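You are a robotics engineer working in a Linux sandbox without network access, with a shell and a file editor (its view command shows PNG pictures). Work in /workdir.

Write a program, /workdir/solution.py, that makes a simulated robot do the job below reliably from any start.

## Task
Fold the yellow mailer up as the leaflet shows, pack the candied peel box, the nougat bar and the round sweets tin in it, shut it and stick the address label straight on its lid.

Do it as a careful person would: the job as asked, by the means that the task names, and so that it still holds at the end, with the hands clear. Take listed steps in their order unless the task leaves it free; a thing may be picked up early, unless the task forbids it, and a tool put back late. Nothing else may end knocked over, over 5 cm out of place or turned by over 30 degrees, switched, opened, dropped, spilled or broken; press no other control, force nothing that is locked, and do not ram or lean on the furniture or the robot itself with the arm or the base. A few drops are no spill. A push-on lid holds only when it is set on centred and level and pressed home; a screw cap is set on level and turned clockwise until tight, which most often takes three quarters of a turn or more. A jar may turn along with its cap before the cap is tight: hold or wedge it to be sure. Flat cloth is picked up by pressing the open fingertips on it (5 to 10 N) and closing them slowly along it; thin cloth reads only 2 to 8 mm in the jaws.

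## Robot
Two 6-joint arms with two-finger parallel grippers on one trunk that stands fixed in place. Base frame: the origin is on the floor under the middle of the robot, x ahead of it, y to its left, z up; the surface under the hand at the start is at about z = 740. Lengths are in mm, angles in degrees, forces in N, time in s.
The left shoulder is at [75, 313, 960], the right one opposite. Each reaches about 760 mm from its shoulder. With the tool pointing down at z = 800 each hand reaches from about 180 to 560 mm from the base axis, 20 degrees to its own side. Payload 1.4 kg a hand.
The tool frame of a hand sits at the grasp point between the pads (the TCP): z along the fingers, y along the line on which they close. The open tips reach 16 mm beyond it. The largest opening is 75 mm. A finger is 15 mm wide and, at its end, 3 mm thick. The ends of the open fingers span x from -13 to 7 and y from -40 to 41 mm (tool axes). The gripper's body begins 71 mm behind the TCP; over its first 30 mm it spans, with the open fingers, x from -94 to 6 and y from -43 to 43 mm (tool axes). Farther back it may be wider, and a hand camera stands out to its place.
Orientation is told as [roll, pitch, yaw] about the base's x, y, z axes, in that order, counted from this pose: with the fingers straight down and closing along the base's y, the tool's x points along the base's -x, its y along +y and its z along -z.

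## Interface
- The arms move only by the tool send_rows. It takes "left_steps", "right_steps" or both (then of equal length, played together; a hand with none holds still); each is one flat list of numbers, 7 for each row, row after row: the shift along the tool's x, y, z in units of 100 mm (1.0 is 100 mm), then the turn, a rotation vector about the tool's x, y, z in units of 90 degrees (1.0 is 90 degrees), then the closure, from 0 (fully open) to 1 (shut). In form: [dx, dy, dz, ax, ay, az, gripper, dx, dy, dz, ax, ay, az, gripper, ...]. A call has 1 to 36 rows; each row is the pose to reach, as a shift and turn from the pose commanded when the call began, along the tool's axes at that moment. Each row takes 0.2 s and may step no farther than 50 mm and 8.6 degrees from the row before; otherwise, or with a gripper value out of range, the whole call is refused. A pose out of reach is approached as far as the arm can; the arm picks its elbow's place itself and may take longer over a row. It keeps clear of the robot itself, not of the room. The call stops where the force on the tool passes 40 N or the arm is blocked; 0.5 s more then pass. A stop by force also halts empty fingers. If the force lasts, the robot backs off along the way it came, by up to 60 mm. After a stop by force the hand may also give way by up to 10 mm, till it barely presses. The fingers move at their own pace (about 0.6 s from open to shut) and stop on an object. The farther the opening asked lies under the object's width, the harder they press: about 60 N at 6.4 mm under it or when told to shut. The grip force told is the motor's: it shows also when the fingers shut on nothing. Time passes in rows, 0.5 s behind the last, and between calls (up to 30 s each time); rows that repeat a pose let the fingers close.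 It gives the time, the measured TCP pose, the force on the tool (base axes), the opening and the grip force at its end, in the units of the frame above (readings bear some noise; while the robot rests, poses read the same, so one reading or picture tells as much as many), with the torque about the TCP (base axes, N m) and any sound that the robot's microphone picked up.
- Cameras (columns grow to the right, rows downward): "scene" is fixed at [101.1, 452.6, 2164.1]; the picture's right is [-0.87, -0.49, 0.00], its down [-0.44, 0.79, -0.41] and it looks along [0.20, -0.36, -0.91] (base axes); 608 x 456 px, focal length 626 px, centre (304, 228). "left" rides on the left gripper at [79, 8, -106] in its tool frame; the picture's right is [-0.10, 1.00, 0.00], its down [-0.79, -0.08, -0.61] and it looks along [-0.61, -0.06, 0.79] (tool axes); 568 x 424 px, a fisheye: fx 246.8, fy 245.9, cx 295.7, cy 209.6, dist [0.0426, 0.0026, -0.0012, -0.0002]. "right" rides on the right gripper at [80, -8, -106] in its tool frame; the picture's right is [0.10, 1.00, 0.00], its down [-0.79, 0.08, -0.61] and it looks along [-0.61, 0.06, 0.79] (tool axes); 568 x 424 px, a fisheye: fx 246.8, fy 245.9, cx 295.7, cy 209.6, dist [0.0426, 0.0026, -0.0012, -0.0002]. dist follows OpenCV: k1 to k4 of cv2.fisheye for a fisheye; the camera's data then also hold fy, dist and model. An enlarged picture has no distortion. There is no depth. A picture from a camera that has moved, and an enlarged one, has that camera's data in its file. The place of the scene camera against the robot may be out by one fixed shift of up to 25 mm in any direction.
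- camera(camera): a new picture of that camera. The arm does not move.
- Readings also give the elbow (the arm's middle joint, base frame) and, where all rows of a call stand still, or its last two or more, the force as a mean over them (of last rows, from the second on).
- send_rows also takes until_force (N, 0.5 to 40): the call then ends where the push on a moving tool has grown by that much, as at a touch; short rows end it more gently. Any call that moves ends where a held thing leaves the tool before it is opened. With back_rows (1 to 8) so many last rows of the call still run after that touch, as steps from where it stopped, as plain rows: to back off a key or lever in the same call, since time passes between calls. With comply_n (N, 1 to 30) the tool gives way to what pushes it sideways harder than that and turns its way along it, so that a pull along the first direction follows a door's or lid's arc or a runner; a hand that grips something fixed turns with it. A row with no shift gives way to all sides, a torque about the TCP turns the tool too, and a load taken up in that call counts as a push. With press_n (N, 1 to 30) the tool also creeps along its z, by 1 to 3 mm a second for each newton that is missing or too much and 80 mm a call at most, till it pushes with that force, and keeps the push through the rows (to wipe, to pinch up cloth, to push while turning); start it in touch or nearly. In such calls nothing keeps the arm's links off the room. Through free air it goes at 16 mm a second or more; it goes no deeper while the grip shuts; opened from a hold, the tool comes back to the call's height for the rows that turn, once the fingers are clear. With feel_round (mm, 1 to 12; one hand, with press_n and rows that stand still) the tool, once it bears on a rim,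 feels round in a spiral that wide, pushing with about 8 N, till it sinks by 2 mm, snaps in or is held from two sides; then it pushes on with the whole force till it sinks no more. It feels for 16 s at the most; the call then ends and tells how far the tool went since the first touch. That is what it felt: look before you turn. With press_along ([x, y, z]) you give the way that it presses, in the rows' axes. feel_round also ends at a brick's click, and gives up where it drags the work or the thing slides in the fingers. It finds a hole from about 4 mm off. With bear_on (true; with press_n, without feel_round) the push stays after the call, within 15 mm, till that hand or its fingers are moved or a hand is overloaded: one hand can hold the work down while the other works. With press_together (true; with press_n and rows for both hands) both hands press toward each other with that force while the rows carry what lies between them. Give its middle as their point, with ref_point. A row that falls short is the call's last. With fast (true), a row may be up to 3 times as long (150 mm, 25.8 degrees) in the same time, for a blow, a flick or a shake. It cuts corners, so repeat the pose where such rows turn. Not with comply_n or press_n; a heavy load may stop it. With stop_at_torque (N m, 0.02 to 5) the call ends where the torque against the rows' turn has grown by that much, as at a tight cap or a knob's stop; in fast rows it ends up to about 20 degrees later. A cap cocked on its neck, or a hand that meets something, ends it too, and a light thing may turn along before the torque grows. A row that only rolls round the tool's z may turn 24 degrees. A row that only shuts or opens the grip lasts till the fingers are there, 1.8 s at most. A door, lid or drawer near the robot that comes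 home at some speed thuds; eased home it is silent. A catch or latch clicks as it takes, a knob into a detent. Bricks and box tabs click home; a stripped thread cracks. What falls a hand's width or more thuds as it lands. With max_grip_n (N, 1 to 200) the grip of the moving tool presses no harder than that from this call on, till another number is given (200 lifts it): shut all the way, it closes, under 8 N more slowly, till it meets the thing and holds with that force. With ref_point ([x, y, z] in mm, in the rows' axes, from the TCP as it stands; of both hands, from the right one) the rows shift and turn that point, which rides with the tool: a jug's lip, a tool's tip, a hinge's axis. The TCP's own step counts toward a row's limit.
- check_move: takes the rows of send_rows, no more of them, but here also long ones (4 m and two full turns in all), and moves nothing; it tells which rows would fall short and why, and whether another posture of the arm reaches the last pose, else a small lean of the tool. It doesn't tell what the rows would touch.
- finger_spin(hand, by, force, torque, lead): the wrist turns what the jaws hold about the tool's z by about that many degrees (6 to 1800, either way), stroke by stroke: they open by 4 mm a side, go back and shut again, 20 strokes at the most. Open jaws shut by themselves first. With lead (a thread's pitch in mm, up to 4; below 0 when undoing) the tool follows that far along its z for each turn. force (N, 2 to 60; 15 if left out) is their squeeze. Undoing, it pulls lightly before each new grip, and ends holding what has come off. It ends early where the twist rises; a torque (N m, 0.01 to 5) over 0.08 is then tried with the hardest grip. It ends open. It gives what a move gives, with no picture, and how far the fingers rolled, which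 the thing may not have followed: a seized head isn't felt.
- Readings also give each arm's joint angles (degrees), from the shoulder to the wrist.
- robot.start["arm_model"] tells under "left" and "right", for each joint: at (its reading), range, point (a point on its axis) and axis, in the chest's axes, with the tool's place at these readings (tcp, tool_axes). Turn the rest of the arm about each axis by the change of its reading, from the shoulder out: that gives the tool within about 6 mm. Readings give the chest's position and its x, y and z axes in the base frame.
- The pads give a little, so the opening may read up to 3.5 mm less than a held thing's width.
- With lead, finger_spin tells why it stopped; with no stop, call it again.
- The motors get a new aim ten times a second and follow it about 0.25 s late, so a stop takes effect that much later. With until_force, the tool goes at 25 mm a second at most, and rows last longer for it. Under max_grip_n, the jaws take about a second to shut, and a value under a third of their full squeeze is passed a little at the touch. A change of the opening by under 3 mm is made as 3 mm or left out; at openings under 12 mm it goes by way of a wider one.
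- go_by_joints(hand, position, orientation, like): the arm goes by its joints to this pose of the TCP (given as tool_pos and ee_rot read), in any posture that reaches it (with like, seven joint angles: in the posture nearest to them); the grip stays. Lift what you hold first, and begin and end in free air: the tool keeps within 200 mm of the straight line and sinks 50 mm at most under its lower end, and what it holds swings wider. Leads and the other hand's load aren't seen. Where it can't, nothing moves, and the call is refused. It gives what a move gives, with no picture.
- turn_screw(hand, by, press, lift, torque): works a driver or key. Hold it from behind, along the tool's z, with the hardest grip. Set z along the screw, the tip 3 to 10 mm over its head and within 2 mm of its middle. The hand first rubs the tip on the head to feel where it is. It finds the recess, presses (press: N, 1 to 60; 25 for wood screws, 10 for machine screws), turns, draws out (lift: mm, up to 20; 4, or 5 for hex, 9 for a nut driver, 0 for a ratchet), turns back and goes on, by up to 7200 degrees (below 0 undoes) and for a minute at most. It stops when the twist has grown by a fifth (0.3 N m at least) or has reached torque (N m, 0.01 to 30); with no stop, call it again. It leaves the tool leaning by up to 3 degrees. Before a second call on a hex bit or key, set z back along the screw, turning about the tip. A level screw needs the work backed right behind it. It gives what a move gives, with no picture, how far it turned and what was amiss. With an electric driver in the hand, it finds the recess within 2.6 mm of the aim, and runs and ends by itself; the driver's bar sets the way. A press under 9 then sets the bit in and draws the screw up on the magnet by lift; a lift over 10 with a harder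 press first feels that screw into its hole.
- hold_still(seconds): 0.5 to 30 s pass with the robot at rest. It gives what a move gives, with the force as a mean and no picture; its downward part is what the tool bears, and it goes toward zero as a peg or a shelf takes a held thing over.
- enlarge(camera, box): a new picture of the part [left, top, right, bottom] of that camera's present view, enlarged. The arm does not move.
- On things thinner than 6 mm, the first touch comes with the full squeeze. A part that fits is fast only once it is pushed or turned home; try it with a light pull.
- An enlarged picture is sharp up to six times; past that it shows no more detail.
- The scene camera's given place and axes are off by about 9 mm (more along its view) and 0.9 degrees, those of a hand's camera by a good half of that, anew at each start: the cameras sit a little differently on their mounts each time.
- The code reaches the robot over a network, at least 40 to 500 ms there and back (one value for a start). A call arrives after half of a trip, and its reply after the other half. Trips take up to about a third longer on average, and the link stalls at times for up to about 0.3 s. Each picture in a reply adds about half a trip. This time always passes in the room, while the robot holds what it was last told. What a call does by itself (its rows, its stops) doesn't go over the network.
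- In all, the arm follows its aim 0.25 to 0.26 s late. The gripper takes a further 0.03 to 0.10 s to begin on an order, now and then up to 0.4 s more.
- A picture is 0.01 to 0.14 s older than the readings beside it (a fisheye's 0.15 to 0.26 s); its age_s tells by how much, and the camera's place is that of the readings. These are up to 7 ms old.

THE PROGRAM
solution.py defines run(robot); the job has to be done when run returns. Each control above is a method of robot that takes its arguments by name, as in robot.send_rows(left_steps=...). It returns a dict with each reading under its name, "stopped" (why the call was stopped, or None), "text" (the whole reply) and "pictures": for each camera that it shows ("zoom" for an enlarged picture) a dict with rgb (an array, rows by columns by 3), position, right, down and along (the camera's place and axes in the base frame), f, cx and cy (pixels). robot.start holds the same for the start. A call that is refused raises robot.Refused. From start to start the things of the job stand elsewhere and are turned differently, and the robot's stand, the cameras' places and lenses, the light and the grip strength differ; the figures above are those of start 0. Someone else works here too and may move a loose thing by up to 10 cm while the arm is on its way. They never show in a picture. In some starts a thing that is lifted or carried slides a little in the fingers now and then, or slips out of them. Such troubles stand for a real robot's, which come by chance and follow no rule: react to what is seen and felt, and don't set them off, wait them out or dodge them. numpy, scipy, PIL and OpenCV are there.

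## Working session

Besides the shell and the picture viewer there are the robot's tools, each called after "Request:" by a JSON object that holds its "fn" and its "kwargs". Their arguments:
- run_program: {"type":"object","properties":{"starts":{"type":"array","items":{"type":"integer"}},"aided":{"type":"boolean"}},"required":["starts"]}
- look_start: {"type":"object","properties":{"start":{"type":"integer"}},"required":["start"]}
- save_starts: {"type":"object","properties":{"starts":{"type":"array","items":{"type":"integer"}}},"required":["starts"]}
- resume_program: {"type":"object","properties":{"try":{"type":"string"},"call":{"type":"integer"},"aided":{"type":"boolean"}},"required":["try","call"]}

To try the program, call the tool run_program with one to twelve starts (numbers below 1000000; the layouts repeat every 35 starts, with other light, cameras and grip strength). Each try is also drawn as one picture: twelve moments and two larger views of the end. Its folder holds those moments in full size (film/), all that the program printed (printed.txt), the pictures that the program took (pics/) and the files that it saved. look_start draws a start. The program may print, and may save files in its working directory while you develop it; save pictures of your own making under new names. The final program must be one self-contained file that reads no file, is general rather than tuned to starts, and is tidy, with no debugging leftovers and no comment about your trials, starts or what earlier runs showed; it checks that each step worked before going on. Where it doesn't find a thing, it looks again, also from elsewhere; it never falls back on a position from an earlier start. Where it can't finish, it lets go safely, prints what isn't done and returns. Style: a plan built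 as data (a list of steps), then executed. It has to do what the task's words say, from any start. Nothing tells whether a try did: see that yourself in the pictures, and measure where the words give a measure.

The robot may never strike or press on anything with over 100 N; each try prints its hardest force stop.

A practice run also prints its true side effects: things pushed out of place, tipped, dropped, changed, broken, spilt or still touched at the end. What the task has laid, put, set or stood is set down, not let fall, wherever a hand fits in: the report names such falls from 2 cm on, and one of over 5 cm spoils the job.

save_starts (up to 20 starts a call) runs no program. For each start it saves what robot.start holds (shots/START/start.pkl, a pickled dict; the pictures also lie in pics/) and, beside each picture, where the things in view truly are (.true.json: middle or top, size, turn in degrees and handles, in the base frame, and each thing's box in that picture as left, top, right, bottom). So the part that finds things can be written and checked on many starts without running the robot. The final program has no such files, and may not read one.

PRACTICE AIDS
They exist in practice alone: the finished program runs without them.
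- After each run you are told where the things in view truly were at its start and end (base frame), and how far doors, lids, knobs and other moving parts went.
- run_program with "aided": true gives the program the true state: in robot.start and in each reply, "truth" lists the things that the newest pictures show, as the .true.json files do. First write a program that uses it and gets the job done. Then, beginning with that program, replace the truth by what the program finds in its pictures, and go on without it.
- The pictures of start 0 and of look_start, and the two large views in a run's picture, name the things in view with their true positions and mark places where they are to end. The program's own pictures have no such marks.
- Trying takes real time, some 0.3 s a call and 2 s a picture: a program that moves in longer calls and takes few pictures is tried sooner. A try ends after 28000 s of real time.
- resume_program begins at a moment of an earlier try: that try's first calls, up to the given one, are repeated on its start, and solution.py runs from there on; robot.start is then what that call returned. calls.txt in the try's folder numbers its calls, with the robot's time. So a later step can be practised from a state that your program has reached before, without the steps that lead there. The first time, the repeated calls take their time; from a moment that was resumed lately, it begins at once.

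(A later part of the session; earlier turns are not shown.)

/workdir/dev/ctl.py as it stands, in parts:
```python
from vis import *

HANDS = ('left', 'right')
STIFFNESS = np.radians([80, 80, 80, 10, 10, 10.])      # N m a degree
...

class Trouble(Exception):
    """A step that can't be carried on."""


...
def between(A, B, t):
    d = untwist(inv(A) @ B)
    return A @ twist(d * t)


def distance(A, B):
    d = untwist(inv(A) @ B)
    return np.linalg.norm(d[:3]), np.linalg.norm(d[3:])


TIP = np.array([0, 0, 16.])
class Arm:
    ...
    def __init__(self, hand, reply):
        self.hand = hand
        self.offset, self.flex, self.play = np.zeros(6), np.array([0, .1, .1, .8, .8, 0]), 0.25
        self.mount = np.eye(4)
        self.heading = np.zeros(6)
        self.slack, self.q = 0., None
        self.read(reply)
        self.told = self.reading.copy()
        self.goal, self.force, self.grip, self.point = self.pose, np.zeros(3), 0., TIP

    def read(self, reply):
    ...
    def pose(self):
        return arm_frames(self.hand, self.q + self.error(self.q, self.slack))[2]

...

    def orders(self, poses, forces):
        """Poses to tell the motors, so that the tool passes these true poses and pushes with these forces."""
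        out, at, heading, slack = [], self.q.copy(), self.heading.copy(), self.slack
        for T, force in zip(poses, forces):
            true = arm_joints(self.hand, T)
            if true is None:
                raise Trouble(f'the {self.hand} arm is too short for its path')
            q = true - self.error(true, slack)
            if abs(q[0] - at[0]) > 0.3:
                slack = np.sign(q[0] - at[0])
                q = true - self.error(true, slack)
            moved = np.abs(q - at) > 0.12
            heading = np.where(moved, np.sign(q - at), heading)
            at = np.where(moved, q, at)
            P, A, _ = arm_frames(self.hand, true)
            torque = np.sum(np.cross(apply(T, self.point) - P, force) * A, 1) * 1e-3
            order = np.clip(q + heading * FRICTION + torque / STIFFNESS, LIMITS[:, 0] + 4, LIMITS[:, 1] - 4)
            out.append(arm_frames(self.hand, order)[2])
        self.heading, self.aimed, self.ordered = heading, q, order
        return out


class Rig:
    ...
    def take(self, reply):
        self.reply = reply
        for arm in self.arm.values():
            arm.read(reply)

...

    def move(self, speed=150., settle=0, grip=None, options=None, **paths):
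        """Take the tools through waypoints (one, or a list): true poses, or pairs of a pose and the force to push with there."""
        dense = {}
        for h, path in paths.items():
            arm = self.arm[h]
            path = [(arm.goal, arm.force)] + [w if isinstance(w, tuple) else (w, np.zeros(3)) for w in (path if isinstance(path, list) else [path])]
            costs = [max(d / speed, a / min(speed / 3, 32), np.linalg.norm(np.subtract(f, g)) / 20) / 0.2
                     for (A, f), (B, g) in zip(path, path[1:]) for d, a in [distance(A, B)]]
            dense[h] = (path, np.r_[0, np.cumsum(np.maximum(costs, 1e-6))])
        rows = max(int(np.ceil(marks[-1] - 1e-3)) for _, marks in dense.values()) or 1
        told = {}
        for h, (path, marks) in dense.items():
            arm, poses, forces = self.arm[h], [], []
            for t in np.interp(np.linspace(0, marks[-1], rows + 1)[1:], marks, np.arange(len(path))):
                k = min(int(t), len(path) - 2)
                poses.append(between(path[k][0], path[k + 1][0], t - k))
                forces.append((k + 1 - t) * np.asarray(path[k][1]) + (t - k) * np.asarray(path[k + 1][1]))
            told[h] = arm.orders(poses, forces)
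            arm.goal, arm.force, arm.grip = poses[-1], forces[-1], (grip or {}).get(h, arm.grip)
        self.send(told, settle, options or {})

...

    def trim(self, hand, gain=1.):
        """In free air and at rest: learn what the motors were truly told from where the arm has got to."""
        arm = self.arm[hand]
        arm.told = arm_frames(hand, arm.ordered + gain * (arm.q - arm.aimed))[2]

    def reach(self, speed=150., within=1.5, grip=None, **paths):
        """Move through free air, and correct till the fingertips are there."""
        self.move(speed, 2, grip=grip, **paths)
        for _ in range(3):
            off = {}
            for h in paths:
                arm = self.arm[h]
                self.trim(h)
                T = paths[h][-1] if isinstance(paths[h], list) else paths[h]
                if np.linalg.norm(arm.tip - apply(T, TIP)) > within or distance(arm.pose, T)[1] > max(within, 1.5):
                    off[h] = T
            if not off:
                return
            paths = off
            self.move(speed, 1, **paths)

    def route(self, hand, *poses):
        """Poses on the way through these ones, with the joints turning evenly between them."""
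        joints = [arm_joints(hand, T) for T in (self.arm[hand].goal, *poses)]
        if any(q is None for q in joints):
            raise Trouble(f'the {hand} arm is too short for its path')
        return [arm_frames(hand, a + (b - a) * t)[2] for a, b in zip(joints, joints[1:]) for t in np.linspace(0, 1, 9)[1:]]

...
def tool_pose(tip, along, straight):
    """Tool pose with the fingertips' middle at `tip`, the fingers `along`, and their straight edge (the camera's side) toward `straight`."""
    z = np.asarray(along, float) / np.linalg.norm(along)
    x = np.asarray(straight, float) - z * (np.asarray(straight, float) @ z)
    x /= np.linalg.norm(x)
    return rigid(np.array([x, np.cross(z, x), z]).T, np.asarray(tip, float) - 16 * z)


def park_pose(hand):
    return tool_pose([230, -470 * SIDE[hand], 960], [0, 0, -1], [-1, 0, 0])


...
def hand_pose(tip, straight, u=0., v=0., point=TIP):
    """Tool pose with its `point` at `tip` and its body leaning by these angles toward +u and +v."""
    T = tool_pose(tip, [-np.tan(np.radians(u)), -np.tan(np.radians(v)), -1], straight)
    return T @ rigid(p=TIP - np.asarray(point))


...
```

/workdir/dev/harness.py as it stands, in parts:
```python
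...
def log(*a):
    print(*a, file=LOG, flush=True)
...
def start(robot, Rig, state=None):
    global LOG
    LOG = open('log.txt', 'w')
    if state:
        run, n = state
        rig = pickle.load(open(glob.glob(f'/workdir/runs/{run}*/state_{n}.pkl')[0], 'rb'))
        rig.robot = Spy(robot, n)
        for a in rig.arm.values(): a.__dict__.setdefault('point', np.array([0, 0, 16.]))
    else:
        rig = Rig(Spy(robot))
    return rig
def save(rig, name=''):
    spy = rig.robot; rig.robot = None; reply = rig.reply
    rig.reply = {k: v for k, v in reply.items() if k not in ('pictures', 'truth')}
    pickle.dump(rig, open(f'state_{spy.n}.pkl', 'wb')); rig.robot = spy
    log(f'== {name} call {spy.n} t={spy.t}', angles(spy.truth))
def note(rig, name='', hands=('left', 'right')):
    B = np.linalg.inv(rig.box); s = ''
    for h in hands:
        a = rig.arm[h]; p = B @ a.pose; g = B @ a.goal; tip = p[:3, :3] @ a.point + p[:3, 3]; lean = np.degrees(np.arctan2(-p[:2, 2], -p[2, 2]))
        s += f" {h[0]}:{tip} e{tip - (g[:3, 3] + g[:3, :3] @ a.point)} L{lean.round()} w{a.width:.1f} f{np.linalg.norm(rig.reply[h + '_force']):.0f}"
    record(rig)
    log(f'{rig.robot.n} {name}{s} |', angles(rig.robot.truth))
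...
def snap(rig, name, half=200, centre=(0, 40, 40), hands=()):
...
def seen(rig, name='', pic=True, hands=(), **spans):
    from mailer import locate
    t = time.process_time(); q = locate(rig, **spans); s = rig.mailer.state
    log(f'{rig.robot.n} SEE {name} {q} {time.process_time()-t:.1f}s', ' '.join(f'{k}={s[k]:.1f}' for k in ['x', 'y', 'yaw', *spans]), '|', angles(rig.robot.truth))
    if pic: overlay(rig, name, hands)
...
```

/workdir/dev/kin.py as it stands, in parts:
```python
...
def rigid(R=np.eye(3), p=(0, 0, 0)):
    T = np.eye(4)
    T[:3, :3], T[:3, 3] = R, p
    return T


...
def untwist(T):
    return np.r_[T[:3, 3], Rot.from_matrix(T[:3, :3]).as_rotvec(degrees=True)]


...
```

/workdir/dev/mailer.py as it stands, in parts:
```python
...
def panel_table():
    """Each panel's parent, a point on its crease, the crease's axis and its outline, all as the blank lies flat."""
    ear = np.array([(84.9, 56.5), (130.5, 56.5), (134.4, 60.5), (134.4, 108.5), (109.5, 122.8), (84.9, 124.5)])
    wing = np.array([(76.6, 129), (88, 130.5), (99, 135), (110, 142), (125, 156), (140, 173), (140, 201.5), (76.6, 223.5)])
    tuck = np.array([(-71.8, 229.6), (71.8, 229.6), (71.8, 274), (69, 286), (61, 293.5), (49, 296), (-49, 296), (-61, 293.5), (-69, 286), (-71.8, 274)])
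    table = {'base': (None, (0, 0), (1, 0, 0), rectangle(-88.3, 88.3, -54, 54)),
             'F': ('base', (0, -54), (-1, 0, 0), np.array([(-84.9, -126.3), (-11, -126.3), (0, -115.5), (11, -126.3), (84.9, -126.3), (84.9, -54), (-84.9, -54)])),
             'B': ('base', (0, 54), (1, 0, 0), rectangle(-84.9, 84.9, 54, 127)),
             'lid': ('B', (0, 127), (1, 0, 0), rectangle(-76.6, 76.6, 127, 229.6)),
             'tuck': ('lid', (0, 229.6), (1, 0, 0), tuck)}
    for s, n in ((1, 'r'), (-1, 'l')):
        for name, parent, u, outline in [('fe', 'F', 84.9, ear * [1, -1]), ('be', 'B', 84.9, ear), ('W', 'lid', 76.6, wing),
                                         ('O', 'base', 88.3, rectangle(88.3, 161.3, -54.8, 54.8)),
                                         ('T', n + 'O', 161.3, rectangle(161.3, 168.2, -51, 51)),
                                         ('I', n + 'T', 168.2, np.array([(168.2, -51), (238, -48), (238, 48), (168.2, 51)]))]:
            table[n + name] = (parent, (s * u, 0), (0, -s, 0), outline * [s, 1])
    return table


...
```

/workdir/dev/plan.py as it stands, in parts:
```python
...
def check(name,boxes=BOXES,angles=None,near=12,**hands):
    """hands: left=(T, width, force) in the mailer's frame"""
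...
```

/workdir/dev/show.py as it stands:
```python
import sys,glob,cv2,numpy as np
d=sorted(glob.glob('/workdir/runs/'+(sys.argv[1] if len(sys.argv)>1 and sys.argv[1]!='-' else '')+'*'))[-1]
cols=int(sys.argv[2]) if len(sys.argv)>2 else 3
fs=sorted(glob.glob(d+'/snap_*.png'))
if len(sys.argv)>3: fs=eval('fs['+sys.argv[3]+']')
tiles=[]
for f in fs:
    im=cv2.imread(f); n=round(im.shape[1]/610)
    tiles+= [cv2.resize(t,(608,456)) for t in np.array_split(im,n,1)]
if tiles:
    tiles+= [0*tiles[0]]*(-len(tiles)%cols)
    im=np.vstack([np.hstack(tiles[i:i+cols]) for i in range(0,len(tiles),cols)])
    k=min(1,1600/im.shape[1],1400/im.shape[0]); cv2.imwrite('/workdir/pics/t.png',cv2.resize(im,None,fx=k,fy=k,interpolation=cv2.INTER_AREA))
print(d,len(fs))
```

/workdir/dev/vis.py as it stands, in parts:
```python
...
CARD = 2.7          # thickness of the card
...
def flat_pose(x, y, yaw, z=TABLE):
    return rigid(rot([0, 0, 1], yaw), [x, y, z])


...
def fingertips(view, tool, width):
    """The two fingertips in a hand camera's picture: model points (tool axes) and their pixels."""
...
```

Request:
{"fn": "resume_program", "kwargs": {"try": "023_start14", "call": 90, "aided": true}}

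```text
start 14: the program ran to its end; ended at 260 s after 31 calls; force stops 0; side effects: parcel is still touched; parcel front is still touched; picture: runs/025_start14/film.png
truly, at the start (base frame, mm): yellow mailer middle [435.0, -54.0, 741.0], turned -87.0 degrees; candied peel box middle [536.0, 330.0, 757.0], turned -19.0 degrees; yellow mailer inside top [439.0, -54.0, 743.0], turned -87.0 degrees; nougat bar middle [556.0, 408.0, 757.0], turned -12.0 degrees; round sweets tin middle [516.0, 253.0, 757.0], turned -15.0 degrees; address label middle [438.0, -421.0, 815.0], turned -90.0 degrees; yellow mailer right front ear middle [352.0, -168.0, 741.0], turned to -0.0 degrees (shut 90.0, open 0.0); yellow mailer front wall middle [345.0, -59.0, 741.0], turned to 0.0 degrees (shut 90.0, open 0.0); yellow mailer right outer wall middle [442.0, -179.0, 741.0], turned to -0.0 degrees (shut 90.0, open 0.0); yellow mailer right wall top middle [444.0, -219.0, 741.0], turned to 0.0 degrees (shut 90.0, open 0.0); yellow mailer left front ear middle [340.0, 50.0, 741.0], turned to -0.0 degrees (shut 90.0, open 0.0); yellow mailer right inner wall middle [446.0, -258.0, 741.0], turned to 0.0 degrees (shut 90.0, open 0.0); yellow mailer right back ear middle [530.0, -158.0, 741.0], turned to 0.0 degrees (shut 90.0, open 0.0); yellow mailer back wall middle [525.0, -49.0, 741.0], turned to -0.0 degrees (shut 90.0, open 0.0); yellow mailer left outer wall middle [428.0, 70.0, 741.0], turned to -0.0 degrees (shut 90.0, open 0.0); yellow mailer left wall top middle [426.0, 110.0, 741.0], turned to 0.0 degrees (shut 90.0, open 0.0)
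truly, at the end (base frame, mm): yellow mailer middle [444.0, -59.0, 741.0], turned -81.0 degrees; candied peel box middle [536.0, 330.0, 757.0], turned -19.0 degrees; yellow mailer inside top [448.0, -58.0, 743.0], turned -81.0 degrees; nougat bar middle [556.0, 408.0, 757.0], turned -12.0 degrees; round sweets tin middle [516.0, 253.0, 757.0], turned -15.0 degrees; address label middle [438.0, -421.0, 815.0], turned -90.0 degrees; yellow mailer front wall middle [365.0, -71.0, 766.0], turned to 43.7 degrees (shut 90.0, open 0.0); yellow mailer left outer wall middle [425.0, 65.0, 742.0], turned to 0.0 degrees (shut 90.0, open 0.0); yellow mailer right front ear middle [383.0, -179.0, 766.0], turned to 0.7 degrees (shut 90.0, open 0.0); yellow mailer left back ear middle [515.0, 62.0, 748.0], turned to -0.0 degrees (shut 90.0, open 0.0); yellow mailer back wall middle [533.0, -45.0, 748.0], turned to 9.9 degrees (shut 90.0, open 0.0); yellow mailer left wall top middle [419.0, 104.0, 742.0], turned to -0.0 degrees (shut 90.0, open 0.0); yellow mailer left front ear middle [348.0, 37.0, 765.0], turned to -1.1 degrees (shut 90.0, open 0.0); yellow mailer left inner wall middle [413.0, 143.0, 742.0], turned to -0.0 degrees (shut 90.0, open 0.0); yellow mailer right outer wall middle [463.0, -182.0, 742.0], turned to 0.0 degrees (shut 90.0, open 0.0); yellow mailer left lid wing middle [603.0, 71.0, 762.0], turned to 0.0 degrees (shut 90.0, open 0.0)
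truly, parts that move: yellow mailer right front ear turns from 90 (shut) to 0 (open) degrees: -0 at the start, -0 to 0.8 on the way, 0.7 at the end; yellow mailer front wall turns from 90 (shut) to 0 (open) degrees: 0 at the start, 0 to 115.1 on the way, 43.7 at the end; yellow mailer right outer wall turns from 90 (shut) to 0 (open) degrees: -0 at the start, -0 to -0 on the way, 0 at the end; yellow mailer right wall top turns from 90 (shut) to 0 (open) degrees: 0 at the start, 0 to 0.2 on the way, 0.1 at the end; yellow mailer left front ear turns from 90 (shut) to 0 (open) degrees: -0 at the start, -5.4 to -0 on the way, -1.1 at the end; yellow mailer right inner wall turns from 90 (shut) to 0 (open) degrees: 0 at the start, 0 to 0 on the way, 0 at the end; yellow mailer right back ear turns from 90 (shut) to 0 (open) degrees: 0 at the start, 0 to 0 on the way, 0 at the end; yellow mailer back wall turns from 90 (shut) to 0 (open) degrees: -0 at the start, -0 to 9.9 on the way, 9.9 at the end
```

```bash
cd /workdir; cat $(ls -d runs/* | tail -1)/log.txt; python3 dev/show.py - 3
```

```text
96 hover l:[-59.9  23.1  20.3] e[0.1 1.1 0.3] L[-35.  -0.] w49.1 f3 | B=9.4 F=7.3 box=[435.0, -55.0, 750.0],-87.0,t9 lid=-1.4 rfe=0.8
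97 hold l:[-63.   18.7  -1.4] e[-3.  -3.3 -2.4] L[-35.   1.] w48.8 f21 | B=9.8 F=7.3 box=[435.0, -55.0, 741.0],-87.0,t0 lid=-1.3 rfe=0.8
99 near r:[  60.4 -133.3   11.6] e[ 0.4  0.7 -0.4] L[ -0. -22.] w30.0 f2 | B=9.8 F=7.3 box=[435.0, -55.0, 741.0],-87.0,t0 rfe=0.8
100 down r:[  61.8 -135.3    2.6] e[ 1.8 -2.3  1.6] L[ -0. -21.] w29.6 f9 | B=9.8 F=7.3 box=[435.0, -55.0, 741.0],-87.0,t0 rfe=0.8
101 under r:[  59.7 -120.7    3.4] e[-0.3 -0.7  2.4] L[ -0. -22.] w30.0 f6 | B=9.8 F=8.8 box=[435.0, -55.0, 741.0],-86.0,t0 rT=0.2 rfe=0.8
102 24 r:[  61.  -114.8   23.4] e[ 1.  -6.  -2.5] L[ -0. -21.] w30.0 f4 | B=9.8 F=24 box=[436.0, -55.0, 742.0],-86.0,t0 rT=0.2 rfe=0.8
103 to 60 r:[ 66.3 -88.9  49.9] e[ 6.3 -5.9 -1.8] L[  9. -21.] w30.0 f2 | B=9.9 F=50 box=[440.0, -57.0, 742.0],-83.0,t0 rT=0.2 rfe=0.8
105 back r:[  59.1 -119.8   16.1] e[-0.9 -1.3  0.9] L[ -0. -22.] w30.0 f1 | B=9.9 F=22 box=[440.0, -57.0, 741.0],-83.0,t0 rfe=0.7
106 to 90 r:[ 60.6 -55.4  58.9] e[ 0.6 -1.4 -0.6] L[ 21. -15.] w30.0 f6 | B=9.9 F=77 box=[444.0, -59.0, 741.0],-81.0,t0 rT=0.2 rfe=0.7
108 back r:[  59.9 -117.5   23.8] e[-0.1 -0.7  1.9] L[  0. -22.] w30.0 f2 | B=9.9 F=32 box=[444.0, -59.0, 741.0],-81.0,t0 rfe=0.7
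109 to 115 r:[ 58.9 -26.1  57.3] e[-1.1  3.4  3.2] L[26. -9.] w30.0 f5 | B=9.9 F=107 box=[444.0, -59.0, 741.0],-81.0,t0 rT=0.2 rfe=0.7
111 back r:[  59.9 -113.8   29. ] e[-0.1  1.   1.7] L[  0. -22.] w30.0 f1 | B=9.9 F=38 box=[444.0, -59.0, 741.0],-81.0,t0 rfe=0.7
112 to 143 r:[ 58.4 -23.8  41. ] e[ -1.6 -16.2   4.6] L[25.  3.] w30.0 f7 | B=9.9 F=115 box=[444.0, -59.0, 741.0],-81.0,t0 lfe=-3.8 rT=0.2 rfe=0.7
114 top l:[-61.3  20.9  -1.9] e[-1.3 -1.1 -2.9] L[-35.  -0.] w48.8 f18 r:[ 58.4 -23.8  40.8] e[ -1.6 -16.1   4.4] L[25.  3.] w30.0 f7 | B=9.9 F=115 box=[444.0, -59.0, 741.0],-81.0,t0 lfe=-3.5 rT=0.2 rfe=0.7
116 back r:[  59.6 -111.2   34. ] e[-0.4  0.8  0.9] L[  0. -22.] w30.0 f3 | B=9.9 F=43 box=[444.0, -59.0, 741.0],-81.0,t0 lfe=-1.1 rfe=0.7
117 to 143 r:[ 58.9 -23.7  40.1] e[ -1.1 -16.    3.7] L[26.  3.] w30.0 f8 | B=9.9 F=115 box=[444.0, -59.0, 741.0],-81.0,t0 lfe=-5.4 rfe=0.7
120 back r:[  60.5 -111.8   35.6] e[0.5 0.1 2.5] L[  0. -22.] w30.0 f3 | B=9.9 F=44 box=[444.0, -59.0, 741.0],-81.0,t0 lfe=-1.1 rfe=0.7
121 end l:[-61.1  20.9  -1.9] e[-1.1 -1.1 -2.9] L[-35.  -0.] w48.8 f19 r:[  60.5 -111.8   35.6] e[0.5 0.1 2.5] L[  0. -22.] w30.0 f3 | B=9.9 F=44 box=[444.0, -59.0, 741.0],-81.0,t0 lfe=-1.1 rfe=0.7
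==  call 121 t=259.7 B=9.9 F=44 box=[444.0, -59.0, 741.0],-81.0,t0 lfe=-1.1 rfe=0.7
/workdir/runs/025_start14 2
```

```bash
cd /workdir
cat >> dev/ctl.py <<'E'


def aim(tip, side, lean, azimuth=0., roll=0., point=TIP):
    """Tool pose with its `point` at `tip`, leaning toward that side (1: +u) and from there by `azimuth` toward +v; its camera is toward
    the robot, and `roll` turns the camera up."""
    R = rot([0, 0, side], azimuth) @ rot([0, side, 0], lean) @ rot([0, 0, -side], roll)
    return tool_pose(tip, R @ [0, 0, -1], R @ [0, -1, 0]) @ rigid(p=TIP - np.asarray(point))
E
python3 - <<'E'
import sys; sys.path.insert(0,'dev')
from plan import *
def bx(x,ys=(-100,-50,0,70,138)): return [(x,y) for y in ys]
H=lambda v,w,lv=0,u=-60:(hand_pose([u,v,2],[-1,0,0],-35,lv,[6,0,16]),w,[0,0,-20])
for b in (10,50,90,110):
    c,s=np.cos(np.radians(b)),np.sin(np.radians(b))
    check(f'B{b}',bx(335,(-100,-50,20)),dict(B=b),left=H(-18,50,-8),right=(aim([45,54+200*c+6*s,200*s-6*c if b>10 else 4],1,50,-18),0))
for n,fb in (('fe',-1),('be',1)):
  for (u,v,z),az,f,e in (((120,76,12),0,45,0),((113,52,30),-10,62,45),((85,43,39),-30,45,90),((58,60,31),-40,32,140)):
    a=dict(F=43,B=43); a['F' if fb<0 else 'B']=f; a['r'+n]=e
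    check(f'{n}{e}',bx(390),a,left=H(0,70,0,-45),right=(aim([u,fb*v,z],1,48,az if fb>0 else 0,0),0))
E
```

```text
B10: arms=163@0 cmd=216@2 deckl=88@0 deckr=232@2 ml=14@2 mr=33@2 q3l=-141@2 q3r=-59@1 | l low=-2,22 F:6(10) | r low=2,8 lid:7(-32) tuck:-1(-20)
B50: arms=160@0 cmd=222@2 deckl=88@0 deckr=238@0 ml=14@2 mr=42@0 q3l=-141@2 q3r=-83@1 | l low=-2,22 F:6(10) | r low=148,154 tuck:-1(13)
B90: arms=102@0 cmd=167@2 deckl=88@0 deckr=150@0 ml=14@2 mr=39@1 q3l=-141@2 q3r=-116@1 | l low=-2,22 F:6(10) | r low=198,204 tuck:-1(13)
B110: arms=89@0 cmd=136@2 deckl=88@0 deckr=103@0 ml=14@2 mr=22@1 q3l=-141@2 q3r=-133@1 | l low=-2,22 F:6(10) B:6(-50) lid:-1(-81) lbe:5(-53) lW:-1(-60) | r low=188,194 tuck:-1(-20)
fe0: arms=151@0 cmd=146@4 deckl=168@0 deckr=52@0 ml=34@4 mr=24@2 q3l=-121@4 q3r=-131@2 | l low=2,29 | r low=10,17 rfe:-1(7)
fe45: arms=139@0 cmd=134@4 deckl=168@0 deckr=76@0 ml=34@4 mr=30@2 q3l=-121@4 q3r=-125@2 | l low=2,29 | r low=28,35 rfe:-1(7)
fe90: arms=110@0 cmd=105@4 deckl=168@0 deckr=85@0 ml=34@4 mr=33@2 q3l=-121@4 q3r=-122@2 | l low=2,29 | r low=37,44 rfe:-1(16)
fe140: arms=86@0 cmd=82@4 deckl=168@0 deckr=68@0 ml=34@4 mr=28@1 q3l=-121@4 q3r=-127@1 | l low=2,29 | r low=29,36 rfe:-1(13)
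be0: arms=151@0 cmd=149@4 deckl=168@0 deckr=204@0 ml=34@4 mr=37@0 q3l=-121@4 q3r=-83@2 | l low=2,29 | r low=10,17 rbe:-1(4) rW:7(-60)
be45: arms=138@2 cmd=132@4 deckl=168@0 deckr=160@0 ml=34@4 mr=40@0 q3l=-121@4 q3r=-105@2 | l low=2,29 | r low=28,35 rbe:2(16) rW:10(-60)
be90: arms=107@2 cmd=100@4 deckl=168@0 deckr=122@0 ml=34@4 mr=28@1 q3l=-121@4 q3r=-127@1 | l low=2,29 | r low=37,44 rbe:-1(10)
be140: arms=60@0 cmd=80@4 deckl=168@0 deckr=132@0 ml=34@4 mr=25@0 q3l=-121@4 q3r=-130@0 | l low=2,29 | r low=29,36 rbe:-1(16)
```

```bash
cd /workdir; python3 - <<'E'
s=open('dev/ctl.py').read()
a=s.index("    def move(self"); b=s.index("    def trim(self")
new='''    def move(self, speed=150., settle=0, options=None, **paths):
        """Take the tools through waypoints (one, or a list): each a true pose, or a Way."""
        dense = {}
        for h, path in paths.items():
            arm = self.arm[h]
            ways = [Way(arm.goal, arm.force, arm.gap)]
            for way in path if isinstance(path, list) else [path]:
                way = way if isinstance(way, Way) else Way(way)
                ways.append(way._replace(force=np.array(way.force, float), gap=ways[-1].gap if way.gap is None else way.gap))
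            costs = [max(d / speed, a / min(speed / 3, 32), np.linalg.norm(p.force - q.force) / 20, abs(p.gap - q.gap) / 100) / 0.2
                     for p, q in zip(ways, ways[1:]) for d, a in [distance(p.pose, q.pose)]]
            dense[h] = (ways, np.r_[0, np.cumsum(np.maximum(costs, 1e-6))])
        count = max(int(np.ceil(marks[-1] - 1e-3)) for _, marks in dense.values()) or 1
        rows = {}
        for h, (ways, marks) in dense.items():
            rows[h] = []
            for t in np.interp(np.linspace(0, marks[-1], count + 1)[1:], marks, np.arange(len(ways))):
                k = min(int(t), len(ways) - 2)
                p, q, t = ways[k], ways[k + 1], t - k
                gap = p.gap + t * (q.gap - p.gap)
                rows[h].append(Way(between(p.pose, q.pose, t), p.force + t * (q.force - p.force), q.gap if gap < 12 else gap))
        self.play(rows, settle, options or {})

    def play(self, rows, settle, options):
        told = {h: self.arm[h].orders(ways) for h, ways in rows.items()}
        last, steps = {h: self.arm[h].told for h in rows}, []
        for k in range(len(next(iter(rows.values())))):
            n = max(int(max(d / 48, a / 8.3)) + 1 for d, a in (distance(last[h], told[h][k]) for h in rows))
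            steps += [{h: (between(last[h], told[h][k], (i + 1) / n), rows[h][k].gap) for h in rows} for i in range(n)]
            last = {h: told[h][k] for h in rows}
        steps += [steps[-1]] * settle
        for h, ways in rows.items():
            self.arm[h].goal, self.arm[h].force, self.arm[h].gap = ways[-1]
        for first in range(0, len(steps), 36):
            part = steps[first:first + 36]
            self.take(self.robot.send_rows(**options, **{
                h + '_steps': [float(x) for step in part for x in (*untwist(inv(self.arm[h].told) @ step[h][0]) / [100, 100, 100, 90, 90, 90],
                                                                   np.clip(1 - step[h][1] / OPEN, 0, 1))] for h in rows}))
            for h in rows:
                self.arm[h].told = part[-1][h][0]
            short = [h for h in rows if self.reply['stopped'] or f'{h} hand out of reach' in self.reply['text']]
            for h in short:
                arm = self.arm[h]
                arm.told, arm.goal, arm.force, arm.heading = arm.reading.copy(), arm.pose, np.zeros(3), np.zeros(6)
                arm.ordered = arm.aimed = arm.q.copy()
            if short:
                return

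'''
s=s[:a]+new+s[b:]
s=s.replace("from vis import *\n","from vis import *\nfrom collections import namedtuple\n")
s=s.replace("class Trouble(","OPEN = 75.\nWay = namedtuple('Way', 'pose force gap', defaults=((0, 0, 0), None))     # where to be, how to push there, the jaws' opening\n\n\nclass Trouble(")
s=s.replace("self.goal, self.force, self.grip, self.point = self.pose, np.zeros(3), 0., TIP","self.goal, self.force, self.gap, self.point = self.pose, np.zeros(3), OPEN, TIP")
s=s.replace("def orders(self, poses, forces):","def orders(self, ways):").replace("for T, force in zip(poses, forces):","for T, force, _ in ways:")
s=s.replace("def reach(self, speed=150., within=1.5, grip=None, **paths):","def reach(self, speed=150., within=1.5, **paths):").replace("self.move(speed, 2, grip=grip, **paths)","self.move(speed, 2, **paths)")
s=s.replace("                T = paths[h][-1] if isinstance(paths[h], list) else paths[h]\n","                T = paths[h][-1] if isinstance(paths[h], list) else paths[h]\n                T = T.pose if isinstance(T, Way) else T\n")
open('dev/ctl.py','w').write(s)
s=open('dev/harness.py').read()
s=s.replace("for a in rig.arm.values(): a.__dict__.setdefault('point', np.array([0, 0, 16.]))","for a in rig.arm.values(): a.__dict__.setdefault('point', np.array([0, 0, 16.])); a.__dict__.setdefault('gap', 75 * (1 - a.__dict__.get('grip', 0)))")
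s=s.replace("    pickle.dump(rig, open(f'state_{spy.n}.pkl', 'wb'))","    rig.view = rig.votes = None\n    pickle.dump(rig, open(f'state_{spy.n}.pkl', 'wb'))")
open('dev/harness.py','w').write(s)
E
cat > dev/fold.py <<'E'
from mailer import *
from harness import note, log, snap, seen, save

HAND = {1: 'right', -1: 'left'}
UP = np.array([0, 0, 1.])


def placed(rig, ways):
    """Waypoints given in the mailer's frame, in the base frame."""
    ways = [w if isinstance(w, Way) else Way(w) for w in ways]
    return [w._replace(pose=rig.box @ w.pose, force=rig.box[:3, :3] @ np.array(w.force, float)) for w in ways]


def go(rig, side, ways, speed=70, settle=0, **options):
    rig.move(speed, settle, options, **{HAND[side]: placed(rig, ways)})


def raised(T, height):
    return rigid(p=[0, 0, height]) @ T


def fly(rig, side, pose, gap, height=60, within=1.5):
    """Go through free air to a pose in the mailer's frame, coming down from `height` above it."""
    hand = HAND[side]
    T = rig.box @ pose
    rig.move(220, **{hand: [Way(P, gap=gap) for P in rig.route(hand, raised(T, height))]})
    rig.reach(110, within, **{hand: T})


def leave(rig, side, height=70, out=30):
    arm = rig.arm[HAND[side]]
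    rig.move(120, **{arm.hand: [arm.goal, rigid(p=rig.box[:3, 0] * side * out + UP * height) @ arm.goal]})


def park(rig, side):
    rig.move(250, **{HAND[side]: rig.route(HAND[side], park_pose(HAND[side]))})


def hold(rig, side, u, v, gap, force=22, lean=35, back=0):
    """Press the card on the table with both fingertips."""
    arm = rig.arm[HAND[side]]
    arm.point = np.array([6, 0, 16.])
    at = lambda z: hand_pose([u, v, z], [side, 0, 0], side * lean, back, arm.point)
    fly(rig, side, at(22), gap, within=2.5)
    go(rig, side, [at(1), Way(at(1), -force * UP)], 45)


def drag(rig, side, x, y, yaw):
    """Slide the mailer, under the hand that presses on it, to this pose."""
    arm = rig.arm[HAND[side]]
    target = flat_pose(x, y, yaw)
    rig.move(70, 2, **{arm.hand: [Way(arm.goal, -10 * UP), Way(target @ inv(rig.box) @ arm.goal, -10 * UP)]})
    rig.mailer.state.update(x=x, y=y, yaw=yaw)
    rig.box = target


def peel(rig, side, pivot, out, straight, squeeze, weight, top):
    """Raise a flat flap: one fingertip holds the card at the crease, the other finger's pad takes the flap's edge along."""
    arm, out = rig.arm[HAND[side]], np.array([*out, 0.])
    inner = np.array([0, -(OPEN / 2 + 1.2) * np.sign(np.cross(-UP, straight) @ out), 16])
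    at = lambda lean, z=CARD: hand_pose([*pivot, z], straight, *(-lean * out[:2]), inner)
    push = -weight * UP - 2 * out
    arm.point = inner * [1, 0.4, 1]
    fly(rig, side, at(-2, 22), OPEN, within=1.)
    go(rig, side, [Way(at(-2), -2 * UP), Way(at(-2), -0.7 * weight * UP)], 30, 1)
    go(rig, side, [Way(at(-2), push, 0)], 30, 4, max_grip_n=squeeze)
    arm.point = inner
    note(rig, 'shut', [arm.hand])
    if arm.width > 62:
        go(rig, side, [Way(at(top), push)], 45, 2)
    held = arm.width > 62
    note(rig, 'top', [arm.hand])
    rig.move(40, 1, {'max_grip_n': 200}, **{arm.hand: Way(arm.goal, arm.force, OPEN)})
    leave(rig, side, 60, 0)
    return held


def push_back_wall(rig, side, top):
    """Swing the back wall up by the side edge of the tuck flap."""
    rig.arm[HAND[side]].point = TIP
    def at(angle, u=45):
        c, s = np.cos(np.radians(angle)), np.sin(np.radians(angle))
        return aim([side * u, 54 + 200 * c, 200 * s + 4], side, 50, -18)
    fly(rig, side, at(2, 100), 0, within=3)
    go(rig, side, [at(0.5, 80), at(0.5, 62), at(4, 48)], 50); note(rig, 'under', [HAND[side]])
    go(rig, side, [at(a) for a in np.linspace(10, top, 12)], 110, 3); note(rig, 'top', [HAND[side]])
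    go(rig, side, [at(a) for a in np.linspace(top, 25, 8)] + [at(25, 110)], 160); note(rig, 'off', [HAND[side]])


def push_ear(rig, side, end):
    """Fold an ear in with the shut fingers, from beside the mailer."""
    rig.arm[HAND[side]].point = TIP
    at = lambda u, v, z, turn: aim([side * u, end * v, z], side, 48, turn if end > 0 else 0)
    fly(rig, side, at(160, 84, 22, 0), 0, 50, 3)
    path = [(120, 84, 10, 0), (120, 70, 17, 0), (113, 52, 30, -10), (100, 44, 37, -22), (85, 43, 39, -30), (70, 48, 36, -38), (58, 60, 29, -40)]
    for p in path[:5]:
        go(rig, side, [at(*p)], 60, 1); note(rig, 'ear', [HAND[side]])
    go(rig, side, [at(*p) for p in path[5:]], 60, 5); note(rig, 'ear top', [HAND[side]])
    go(rig, side, [at(75, 40, 42, -30), at(110, 10, 50, -15), at(150, 10, 70, 0)], 90); note(rig, 'ear off', [HAND[side]])


def roll_side(rig, side):
    """Raise a side wall, roll its inner wall over the ears and pinch the tabs into their slots."""
    arm = rig.arm[HAND[side]]
    arm.point = TIP
    def at(u, z, lean, gap):
        return Way(hand_pose([side * u, -8, z], [0, -1, 0], side * lean, 0, [0, side * gap / 2, 16]), gap=gap)
    def arc(angle, lean, gap):
        return at(88 + 126 * np.cos(np.radians(angle)), 3 + 126 * np.sin(np.radians(angle)), lean, gap)
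    fly(rig, side, at(255, 14, 48, 0).pose, 0, 50, 2)
    go(rig, side, [at(245, 4, 48, 0), at(226, 4, 48, 0), arc(8, 48, 0), arc(20, 48, 0), arc(35, 48, 0), arc(50, 48, 14), arc(65, 45, 48), arc(80, 42, 48)], 70, 1)
    snap(rig, 'O', 220)
    for p in [(88, 121, 40, 48), (68, 116, 38, 48), (53, 104, 33, 48), (42, 77, 22, 48), (42, 52, 10, 48), (52, 39, 5, 37), (65, 31, 0, 24)]:
        go(rig, side, [at(*p)], 60, 1); note(rig, f'{p}', [arm.hand])
    snap(rig, 'nearly', 220, hands=[arm.hand])
    go(rig, side, [at(84.9, 27, 0, 0)], 40, 5, max_grip_n=40); snap(rig, 'shut', 220, hands=[arm.hand])
    go(rig, side, [at(70, 27, 0, 30), at(70, 100, 0, 30)], 80, 1, max_grip_n=200); snap(rig, 'off', 220, hands=[arm.hand])
E
cat > solution.py <<'E'
import sys; sys.path.insert(0,'/workdir/dev')
from fold import *
from harness import *
def run(robot):
    rig=start(robot,Rig,('025',121))
    try:
        rig.mailer.state.update(F=40,B=10)
        go(rig,1,[hand_pose([60,-150,50],[1,0,0],0,-22),hand_pose([80,-150,120],[1,0,0],0,-10)]); park(rig,1)
        leave(rig,-1); seen(rig,'start',F=20,B=8)
        hold(rig,-1,-50,0,70); drag(rig,-1,335,-55,-90); leave(rig,-1); seen(rig,'dragged',F=10,B=8)
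        hold(rig,-1,-60,-15,50,back=-8); push_back_wall(rig,1,108); park(rig,1); 
        rig.mailer.state.update(B=40); drag(rig,-1,400,-55,-90); leave(rig,-1); seen(rig,'B',F=10,B=25,lid=10); save(rig)
        peel(rig,1,(163.5,0),(1,0),(0,-1,0),8,16,35); seen(rig,'I',rI=20,pic=False)
        hold(rig,-1,-45,0,70); push_ear(rig,1,-1); push_ear(rig,1,1); seen(rig,'ears',F=15,B=15,rfe=90,rbe=90); save(rig)
        roll_side(rig,1); save(rig)
    except Exception:
        log(traceback.format_exc())
E
```

```text
(no output)
```

Request:
{"fn": "resume_program", "kwargs": {"try": "025_start14", "call": 121, "aided": true}}

```text
start 14: the program ran to its end; ended at 290 s after 14 calls; force stops 0; side effects: parcel is still touched; picture: runs/026_start14/film.png
truly, at the start (base frame, mm): yellow mailer middle [435.0, -54.0, 741.0], turned -87.0 degrees; candied peel box middle [536.0, 330.0, 757.0], turned -19.0 degrees; yellow mailer inside top [439.0, -54.0, 743.0], turned -87.0 degrees; nougat bar middle [556.0, 408.0, 757.0], turned -12.0 degrees; round sweets tin middle [516.0, 253.0, 757.0], turned -15.0 degrees; address label middle [438.0, -421.0, 815.0], turned -90.0 degrees; yellow mailer right front ear middle [352.0, -168.0, 741.0], turned to -0.0 degrees (shut 90.0, open 0.0); yellow mailer front wall middle [345.0, -59.0, 741.0], turned to 0.0 degrees (shut 90.0, open 0.0); yellow mailer right outer wall middle [442.0, -179.0, 741.0], turned to -0.0 degrees (shut 90.0, open 0.0); yellow mailer right wall top middle [444.0, -219.0, 741.0], turned to 0.0 degrees (shut 90.0, open 0.0); yellow mailer left front ear middle [340.0, 50.0, 741.0], turned to -0.0 degrees (shut 90.0, open 0.0); yellow mailer right inner wall middle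 [446.0, -258.0, 741.0], turned to 0.0 degrees (shut 90.0, open 0.0); yellow mailer right back ear middle [530.0, -158.0, 741.0], turned to 0.0 degrees (shut 90.0, open 0.0); yellow mailer back wall middle [525.0, -49.0, 741.0], turned to -0.0 degrees (shut 90.0, open 0.0); yellow mailer left outer wall middle [428.0, 70.0, 741.0], turned to -0.0 degrees (shut 90.0, open 0.0); yellow mailer left wall top middle [426.0, 110.0, 741.0], turned to 0.0 degrees (shut 90.0, open 0.0)
truly, at the end (base frame, mm): yellow mailer middle [372.0, -48.0, 741.0], turned -77.0 degrees; candied peel box middle [536.0, 330.0, 757.0], turned -19.0 degrees; yellow mailer inside top [376.0, -47.0, 743.0], turned -77.0 degrees; nougat bar middle [556.0, 408.0, 757.0], turned -12.0 degrees; round sweets tin middle [516.0, 253.0, 757.0], turned -15.0 degrees; address label middle [438.0, -421.0, 815.0], turned -90.0 degrees; yellow mailer left outer wall middle [343.0, 73.0, 742.0], turned to 0.0 degrees (shut 90.0, open 0.0); yellow mailer left front ear middle [274.0, 41.0, 770.0], turned to -1.1 degrees (shut 90.0, open 0.0); yellow mailer front wall middle [299.0, -65.0, 771.0], turned to 54.0 degrees (shut 90.0, open 0.0); yellow mailer left wall top middle [334.0, 112.0, 742.0], turned to -0.0 degrees (shut 90.0, open 0.0); yellow mailer left back ear middle [433.0, 78.0, 748.0], turned to -0.0 degrees (shut 90.0, open 0.0); yellow mailer back wall middle [460.0, -28.0, 748.0], turned to 10.1 degrees (shut 90.0, open 0.0); yellow mailer left inner wall middle [325.0, 150.0, 742.0], turned to 0.0 degrees (shut 90.0, open 0.0); yellow mailer right front ear middle [324.0, -171.0, 770.0], turned to 0.7 degrees (shut 90.0, open 0.0); yellow mailer right outer wall middle [400.0, -170.0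, 742.0], turned to 0.0 degrees (shut 90.0, open 0.0); yellow mailer left lid wing middle [521.0, 93.0, 763.0], turned to 0.0 degrees (shut 90.0, open 0.0)
truly, parts that move: yellow mailer right front ear turns from 90 (shut) to 0 (open) degrees: -0 at the start, -0 to 0.8 on the way, 0.7 at the end; yellow mailer front wall turns from 90 (shut) to 0 (open) degrees: 0 at the start, 0 to 115.1 on the way, 54 at the end; yellow mailer right outer wall turns from 90 (shut) to 0 (open) degrees: -0 at the start, -0 to -0 on the way, 0 at the end; yellow mailer right wall top turns from 90 (shut) to 0 (open) degrees: 0 at the start, 0 to 0.2 on the way, 0.1 at the end; yellow mailer left front ear turns from 90 (shut) to 0 (open) degrees: -0 at the start, -5.4 to -0 on the way, -1.1 at the end; yellow mailer right inner wall turns from 90 (shut) to 0 (open) degrees: 0 at the start, 0 to 0 on the way, 0 at the end; yellow mailer right back ear turns from 90 (shut) to 0 (open) degrees: 0 at the start, 0 to 0 on the way, 0 at the end; yellow mailer back wall turns from 90 (shut) to 0 (open) degrees: -0 at the start, -0 to 10.1 on the way, 10.1 at the end
```

```bash
cd /workdir; cat $(ls -d runs/* | tail -1)/log.txt | cut -c1-230; python3 dev/show.py - 4
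```

```text
125 SEE start (159, 218) 0.2s x=436.5 y=-62.3 yaw=-81.8 F=61.2 B=6.3 | B=9.9 F=53 box=[444.0, -59.0, 745.0],-81.0,t4 lfe=-1.1 lid=-1.2
131 SEE dragged (206, 268) 0.2s x=365.4 y=-49.8 yaw=-77.6 F=66.8 B=-0.7 | B=10 F=54 box=[372.0, -48.0, 751.0],-77.0,t10 lfe=-1.1 rfe=0.7
Traceback (most recent call last):
  File "solution.py", line 11, in run
    hold(rig,-1,-60,-15,50,back=-8); push_back_wall(rig,1,108); park(rig,1);
                                     ~~~~~~~~~~~~~~^^^^^^^^^^^
  File "/workdir/dev/fold.py", line 84, in push_back_wall
    fly(rig, side, at(2, 100), 0, within=3)
    ~~~^^^^^^^^^^^^^^^^^^^^^^^^^^^^^^^^^^^^
  File "/workdir/dev/fold.py", line 26, in fly
    rig.move(220, **{hand: [Way(P, gap=gap) for P in rig.route(hand, raised(T, height))]})
                                                     ~~~~~~~~~^^^^^^^^^^^^^^^^^^^^^^^^^
  File "/workdir/dev/ctl.py", line 195, in route
    raise Trouble(f'the {hand} arm is too short for its path')
ctl.Trouble: the right arm is too short for its path

/workdir/runs/026_start14 2
```

```bash
cd /workdir; python3 - <<'E'
s=open('dev/mailer.py').read()
s=s.replace("table = {'base': (None, (0, 0), (1, 0, 0),","table = {'base': (None, (0, 54), (-1, 0, 0),")
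open('dev/mailer.py','w').write(s)
s=open('dev/fold.py').read()
a=s.index("def drag("); b=s.index("def peel(")
s=s[:a]+'''def drag(rig, x, y, yaw, span=125):
    """Slide the mailer to this pose under the fingertips of both hands, which press on its side walls."""
    target = flat_pose(x, y, yaw)
    at = lambda side, z: aim([side * span, 0, z], side, 10, -60)
    for side, hand in HAND.items():
        rig.arm[hand].point = TIP
    rig.move(220, **{hand: [Way(P, gap=0) for P in rig.route(hand, rig.box @ at(side, 90))] for side, hand in HAND.items()})
    rig.reach(110, 4, **{hand: rig.box @ at(side, 25) for side, hand in HAND.items()})
    rig.move(50, 1, **{hand: placed(rig, [at(side, 1), Way(at(side, 1), -5 * UP)]) for side, hand in HAND.items()})
    note(rig, 'pressed')
    paths = {}
    for hand in HANDS:
        start = rig.arm[hand].goal
        end = target @ inv(rig.box) @ start
        way = end[:3, 3] - start[:3, 3]
        push = 1.8 * way / max(np.linalg.norm(way), 5) - 5 * UP
        paths[hand] = [Way(between(start, end, 0.05), push), Way(end, push)]
    rig.move(70, 2, **paths)
    rig.mailer.state.update(x=x, y=y, yaw=yaw)
    rig.box = target
    note(rig, 'dragged')
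    rig.move(120, **{hand: placed(rig, [at(side, 1), at(side, 40), aim([side * (span + 60), -20, 110], side, 10, -60)]) for side, hand in HAND.items()})


'''+s[b:]
open('dev/fold.py','w').write(s)
E
cat > solution.py <<'E'
import sys; sys.path.insert(0,'/workdir/dev')
from fold import *
from harness import *
def run(robot):
    rig=start(robot,Rig,('025',121))
    try:
        rig.mailer.state.update(F=50,B=10,base=5)
        go(rig,1,[hand_pose([60,-150,50],[1,0,0],0,-22),hand_pose([80,-150,120],[1,0,0],0,-10)]); park(rig,1)
        leave(rig,-1); seen(rig,'start',F=20,B=8,base=6,pic=False)
        drag(rig,330,-55,-90); seen(rig,'dragged',F=10,B=8,base=6)
        hold(rig,-1,-60,-15,50,back=-8); push_back_wall(rig,1,108); leave(rig,-1)
        rig.mailer.state.update(B=45,base=0); seen(rig,'B',F=10,B=25,lid=10,pic=False); drag(rig,395,-55,-90); seen(rig,'B',F=10,B=25,lid=10); save(rig)
        park(rig,-1); peel(rig,1,(163.5,0),(1,0),(0,-1,0),8,16,35); seen(rig,'I',rI=20,pic=False)
        hold(rig,-1,-45,0,70); push_ear(rig,1,-1); push_ear(rig,1,1); snap(rig,'ears',220); save(rig)
        roll_side(rig,1); save(rig)
    except Exception:
        log(traceback.format_exc())
E
```

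```text
(no output)
```

Request:
{"fn": "resume_program", "kwargs": {"try": "025_start14", "call": 121, "aided": true}}

```text
start 14: the program ran to its end; ended at 300 s after 16 calls; force stops 0; side effects: parcel is still touched; picture: runs/027_start14/film.png
truly, at the start (base frame, mm): yellow mailer middle [435.0, -54.0, 741.0], turned -87.0 degrees; candied peel box middle [536.0, 330.0, 757.0], turned -19.0 degrees; yellow mailer inside top [439.0, -54.0, 743.0], turned -87.0 degrees; nougat bar middle [556.0, 408.0, 757.0], turned -12.0 degrees; round sweets tin middle [516.0, 253.0, 757.0], turned -15.0 degrees; address label middle [438.0, -421.0, 815.0], turned -90.0 degrees; yellow mailer right front ear middle [352.0, -168.0, 741.0], turned to -0.0 degrees (shut 90.0, open 0.0); yellow mailer front wall middle [345.0, -59.0, 741.0], turned to 0.0 degrees (shut 90.0, open 0.0); yellow mailer right outer wall middle [442.0, -179.0, 741.0], turned to -0.0 degrees (shut 90.0, open 0.0); yellow mailer right wall top middle [444.0, -219.0, 741.0], turned to 0.0 degrees (shut 90.0, open 0.0); yellow mailer left front ear middle [340.0, 50.0, 741.0], turned to -0.0 degrees (shut 90.0, open 0.0); yellow mailer right inner wall middle [446.0, -258.0, 741.0], turned to 0.0 degrees (shut 90.0, open 0.0); yellow mailer right back ear middle [530.0, -158.0, 741.0], turned to 0.0 degrees (shut 90.0, open 0.0); yellow mailer back wall middle [525.0, -49.0, 741.0], turned to -0.0 degrees (shut 90.0, open 0.0); yellow mailer left outer wall middle [428.0, 70.0, 741.0], turned to -0.0 degrees (shut 90.0, open 0.0); yellow mailer left wall top middle [426.0, 110.0, 741.0], turned to 0.0 degrees (shut 90.0, open 0.0)
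truly, at the end (base frame, mm): yellow mailer middle [381.0, -54.0, 741.0], turned -87.0 degrees; candied peel box middle [536.0, 330.0, 757.0], turned -19.0 degrees; yellow mailer inside top [385.0, -53.0, 743.0], turned -87.0 degrees; nougat bar middle [556.0, 408.0, 757.0], turned -12.0 degrees; round sweets tin middle [516.0, 253.0, 757.0], turned -15.0 degrees; address label middle [438.0, -421.0, 815.0], turned -90.0 degrees; yellow mailer left outer wall middle [374.0, 71.0, 742.0], turned to 0.0 degrees (shut 90.0, open 0.0); yellow mailer left front ear middle [300.0, 51.0, 770.0], turned to -1.1 degrees (shut 90.0, open 0.0); yellow mailer front wall middle [306.0, -58.0, 771.0], turned to 54.2 degrees (shut 90.0, open 0.0); yellow mailer left wall top middle [372.0, 111.0, 742.0], turned to 0.1 degrees (shut 90.0, open 0.0); yellow mailer left back ear middle [463.0, 60.0, 748.0], turned to -0.0 degrees (shut 90.0, open 0.0); yellow mailer right front ear middle [313.0, -167.0, 770.0], turned to -0.3 degrees (shut 90.0, open 0.0); yellow mailer back wall middle [471.0, -49.0, 748.0], turned to 10.4 degrees (shut 90.0, open 0.0); yellow mailer left inner wall middle [369.0, 150.0, 742.0], turned to 0.0 degrees (shut 90.0, open 0.0); yellow mailer right wall top middle [390.0, -218.0, 742.0], turned to 0.2 degrees (shut 90.0, open 0.0); yellow mailer right inner wall middle [393.0, -257.0, 742.0], turned to 0.0 degrees (shut 90.0, open 0.0)
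truly, parts that move: yellow mailer right front ear turns from 90 (shut) to 0 (open) degrees: -0 at the start, -0.3 to 0.7 on the way, -0.3 at the end; yellow mailer front wall turns from 90 (shut) to 0 (open) degrees: 0 at the start, 0 to 54.2 on the way, 54.2 at the end; yellow mailer right outer wall turns from 90 (shut) to 0 (open) degrees: -0 at the start, -0 to -0 on the way, 0 at the end; yellow mailer right wall top turns from 90 (shut) to 0 (open) degrees: 0 at the start, 0 to 0.2 on the way, 0.2 at the end; yellow mailer left front ear turns from 90 (shut) to 0 (open) degrees: -0 at the start, -1.1 to -0 on the way, -1.1 at the end; yellow mailer right inner wall turns from 90 (shut) to 0 (open) degrees: 0 at the start, 0 to 0 on the way, 0 at the end; yellow mailer right back ear turns from 90 (shut) to 0 (open) degrees: 0 at the start, 0 to 0 on the way, 0 at the end; yellow mailer back wall turns from 90 (shut) to 0 (open) degrees: -0 at the start, -0 to 10.5 on the way, 10.4 at the end
```

```bash
cd /workdir; cat $(ls -d runs/* | tail -1)/log.txt | cut -c1-230; python3 dev/show.py - 4
```

```text
125 SEE start (162, 219) 0.2s x=436.0 y=-61.8 yaw=-81.8 F=56.9 B=11.2 base=4.1 | B=9.9 F=53 box=[444.0, -59.0, 745.0],-81.0,t4 lfe=-1.1 lid=-1.2
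130 pressed l:[-127.5   -2.8    2. ] e[-2.5 -2.8  1. ] L[-5. -9.] w0.0 f6 r:[126.1  -3.3   1.9] e[ 1.1 -3.3  0.9] L[ 5. -8.] w0.0 f9 | box=[444.0, -59.0, 741.0],-81.0,t0 lfe=-1.1 rT=0.2 rfe=0.7
131 dragged l:[-126.3    8.1    3.7] e[-1.3  8.1  2.7] L[ -5. -10.] w0.0 f5 r:[127.5  14.4   3.7] e[ 2.5 14.4  2.7] L[  5. -11.] w0.0 f7 | F=54 box=[388.0, -55.0, 742.0],-84.0,t0 lfe=-1.1 rT=0.2 rfe=0.7
133 SEE dragged (212, 261) 0.2s x=373.0 y=-56.0 yaw=-87.4 F=57.1 B=11.8 base=11.2 | F=54 box=[382.0, -53.0, 751.0],-87.0,t10 lfe=-1.1 rT=0.2 rfe=-0.3
Traceback (most recent call last):
  File "solution.py", line 11, in run
    hold(rig,-1,-60,-15,50,back=-8); push_back_wall(rig,1,108); leave(rig,-1)
                                     ~~~~~~~~~~~~~~^^^^^^^^^^^
  File "/workdir/dev/fold.py", line 99, in push_back_wall
    fly(rig, side, at(2, 100), 0, within=3)
    ~~~^^^^^^^^^^^^^^^^^^^^^^^^^^^^^^^^^^^^
  File "/workdir/dev/fold.py", line 26, in fly
    rig.move(220, **{hand: [Way(P, gap=gap) for P in rig.route(hand, raised(T, height))]})
                                                     ~~~~~~~~~^^^^^^^^^^^^^^^^^^^^^^^^^
  File "/workdir/dev/ctl.py", line 195, in route
    raise Trouble(f'the {hand} arm is too short for its path')
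ctl.Trouble: the right arm is too short for its path

/workdir/runs/027_start14 1
```

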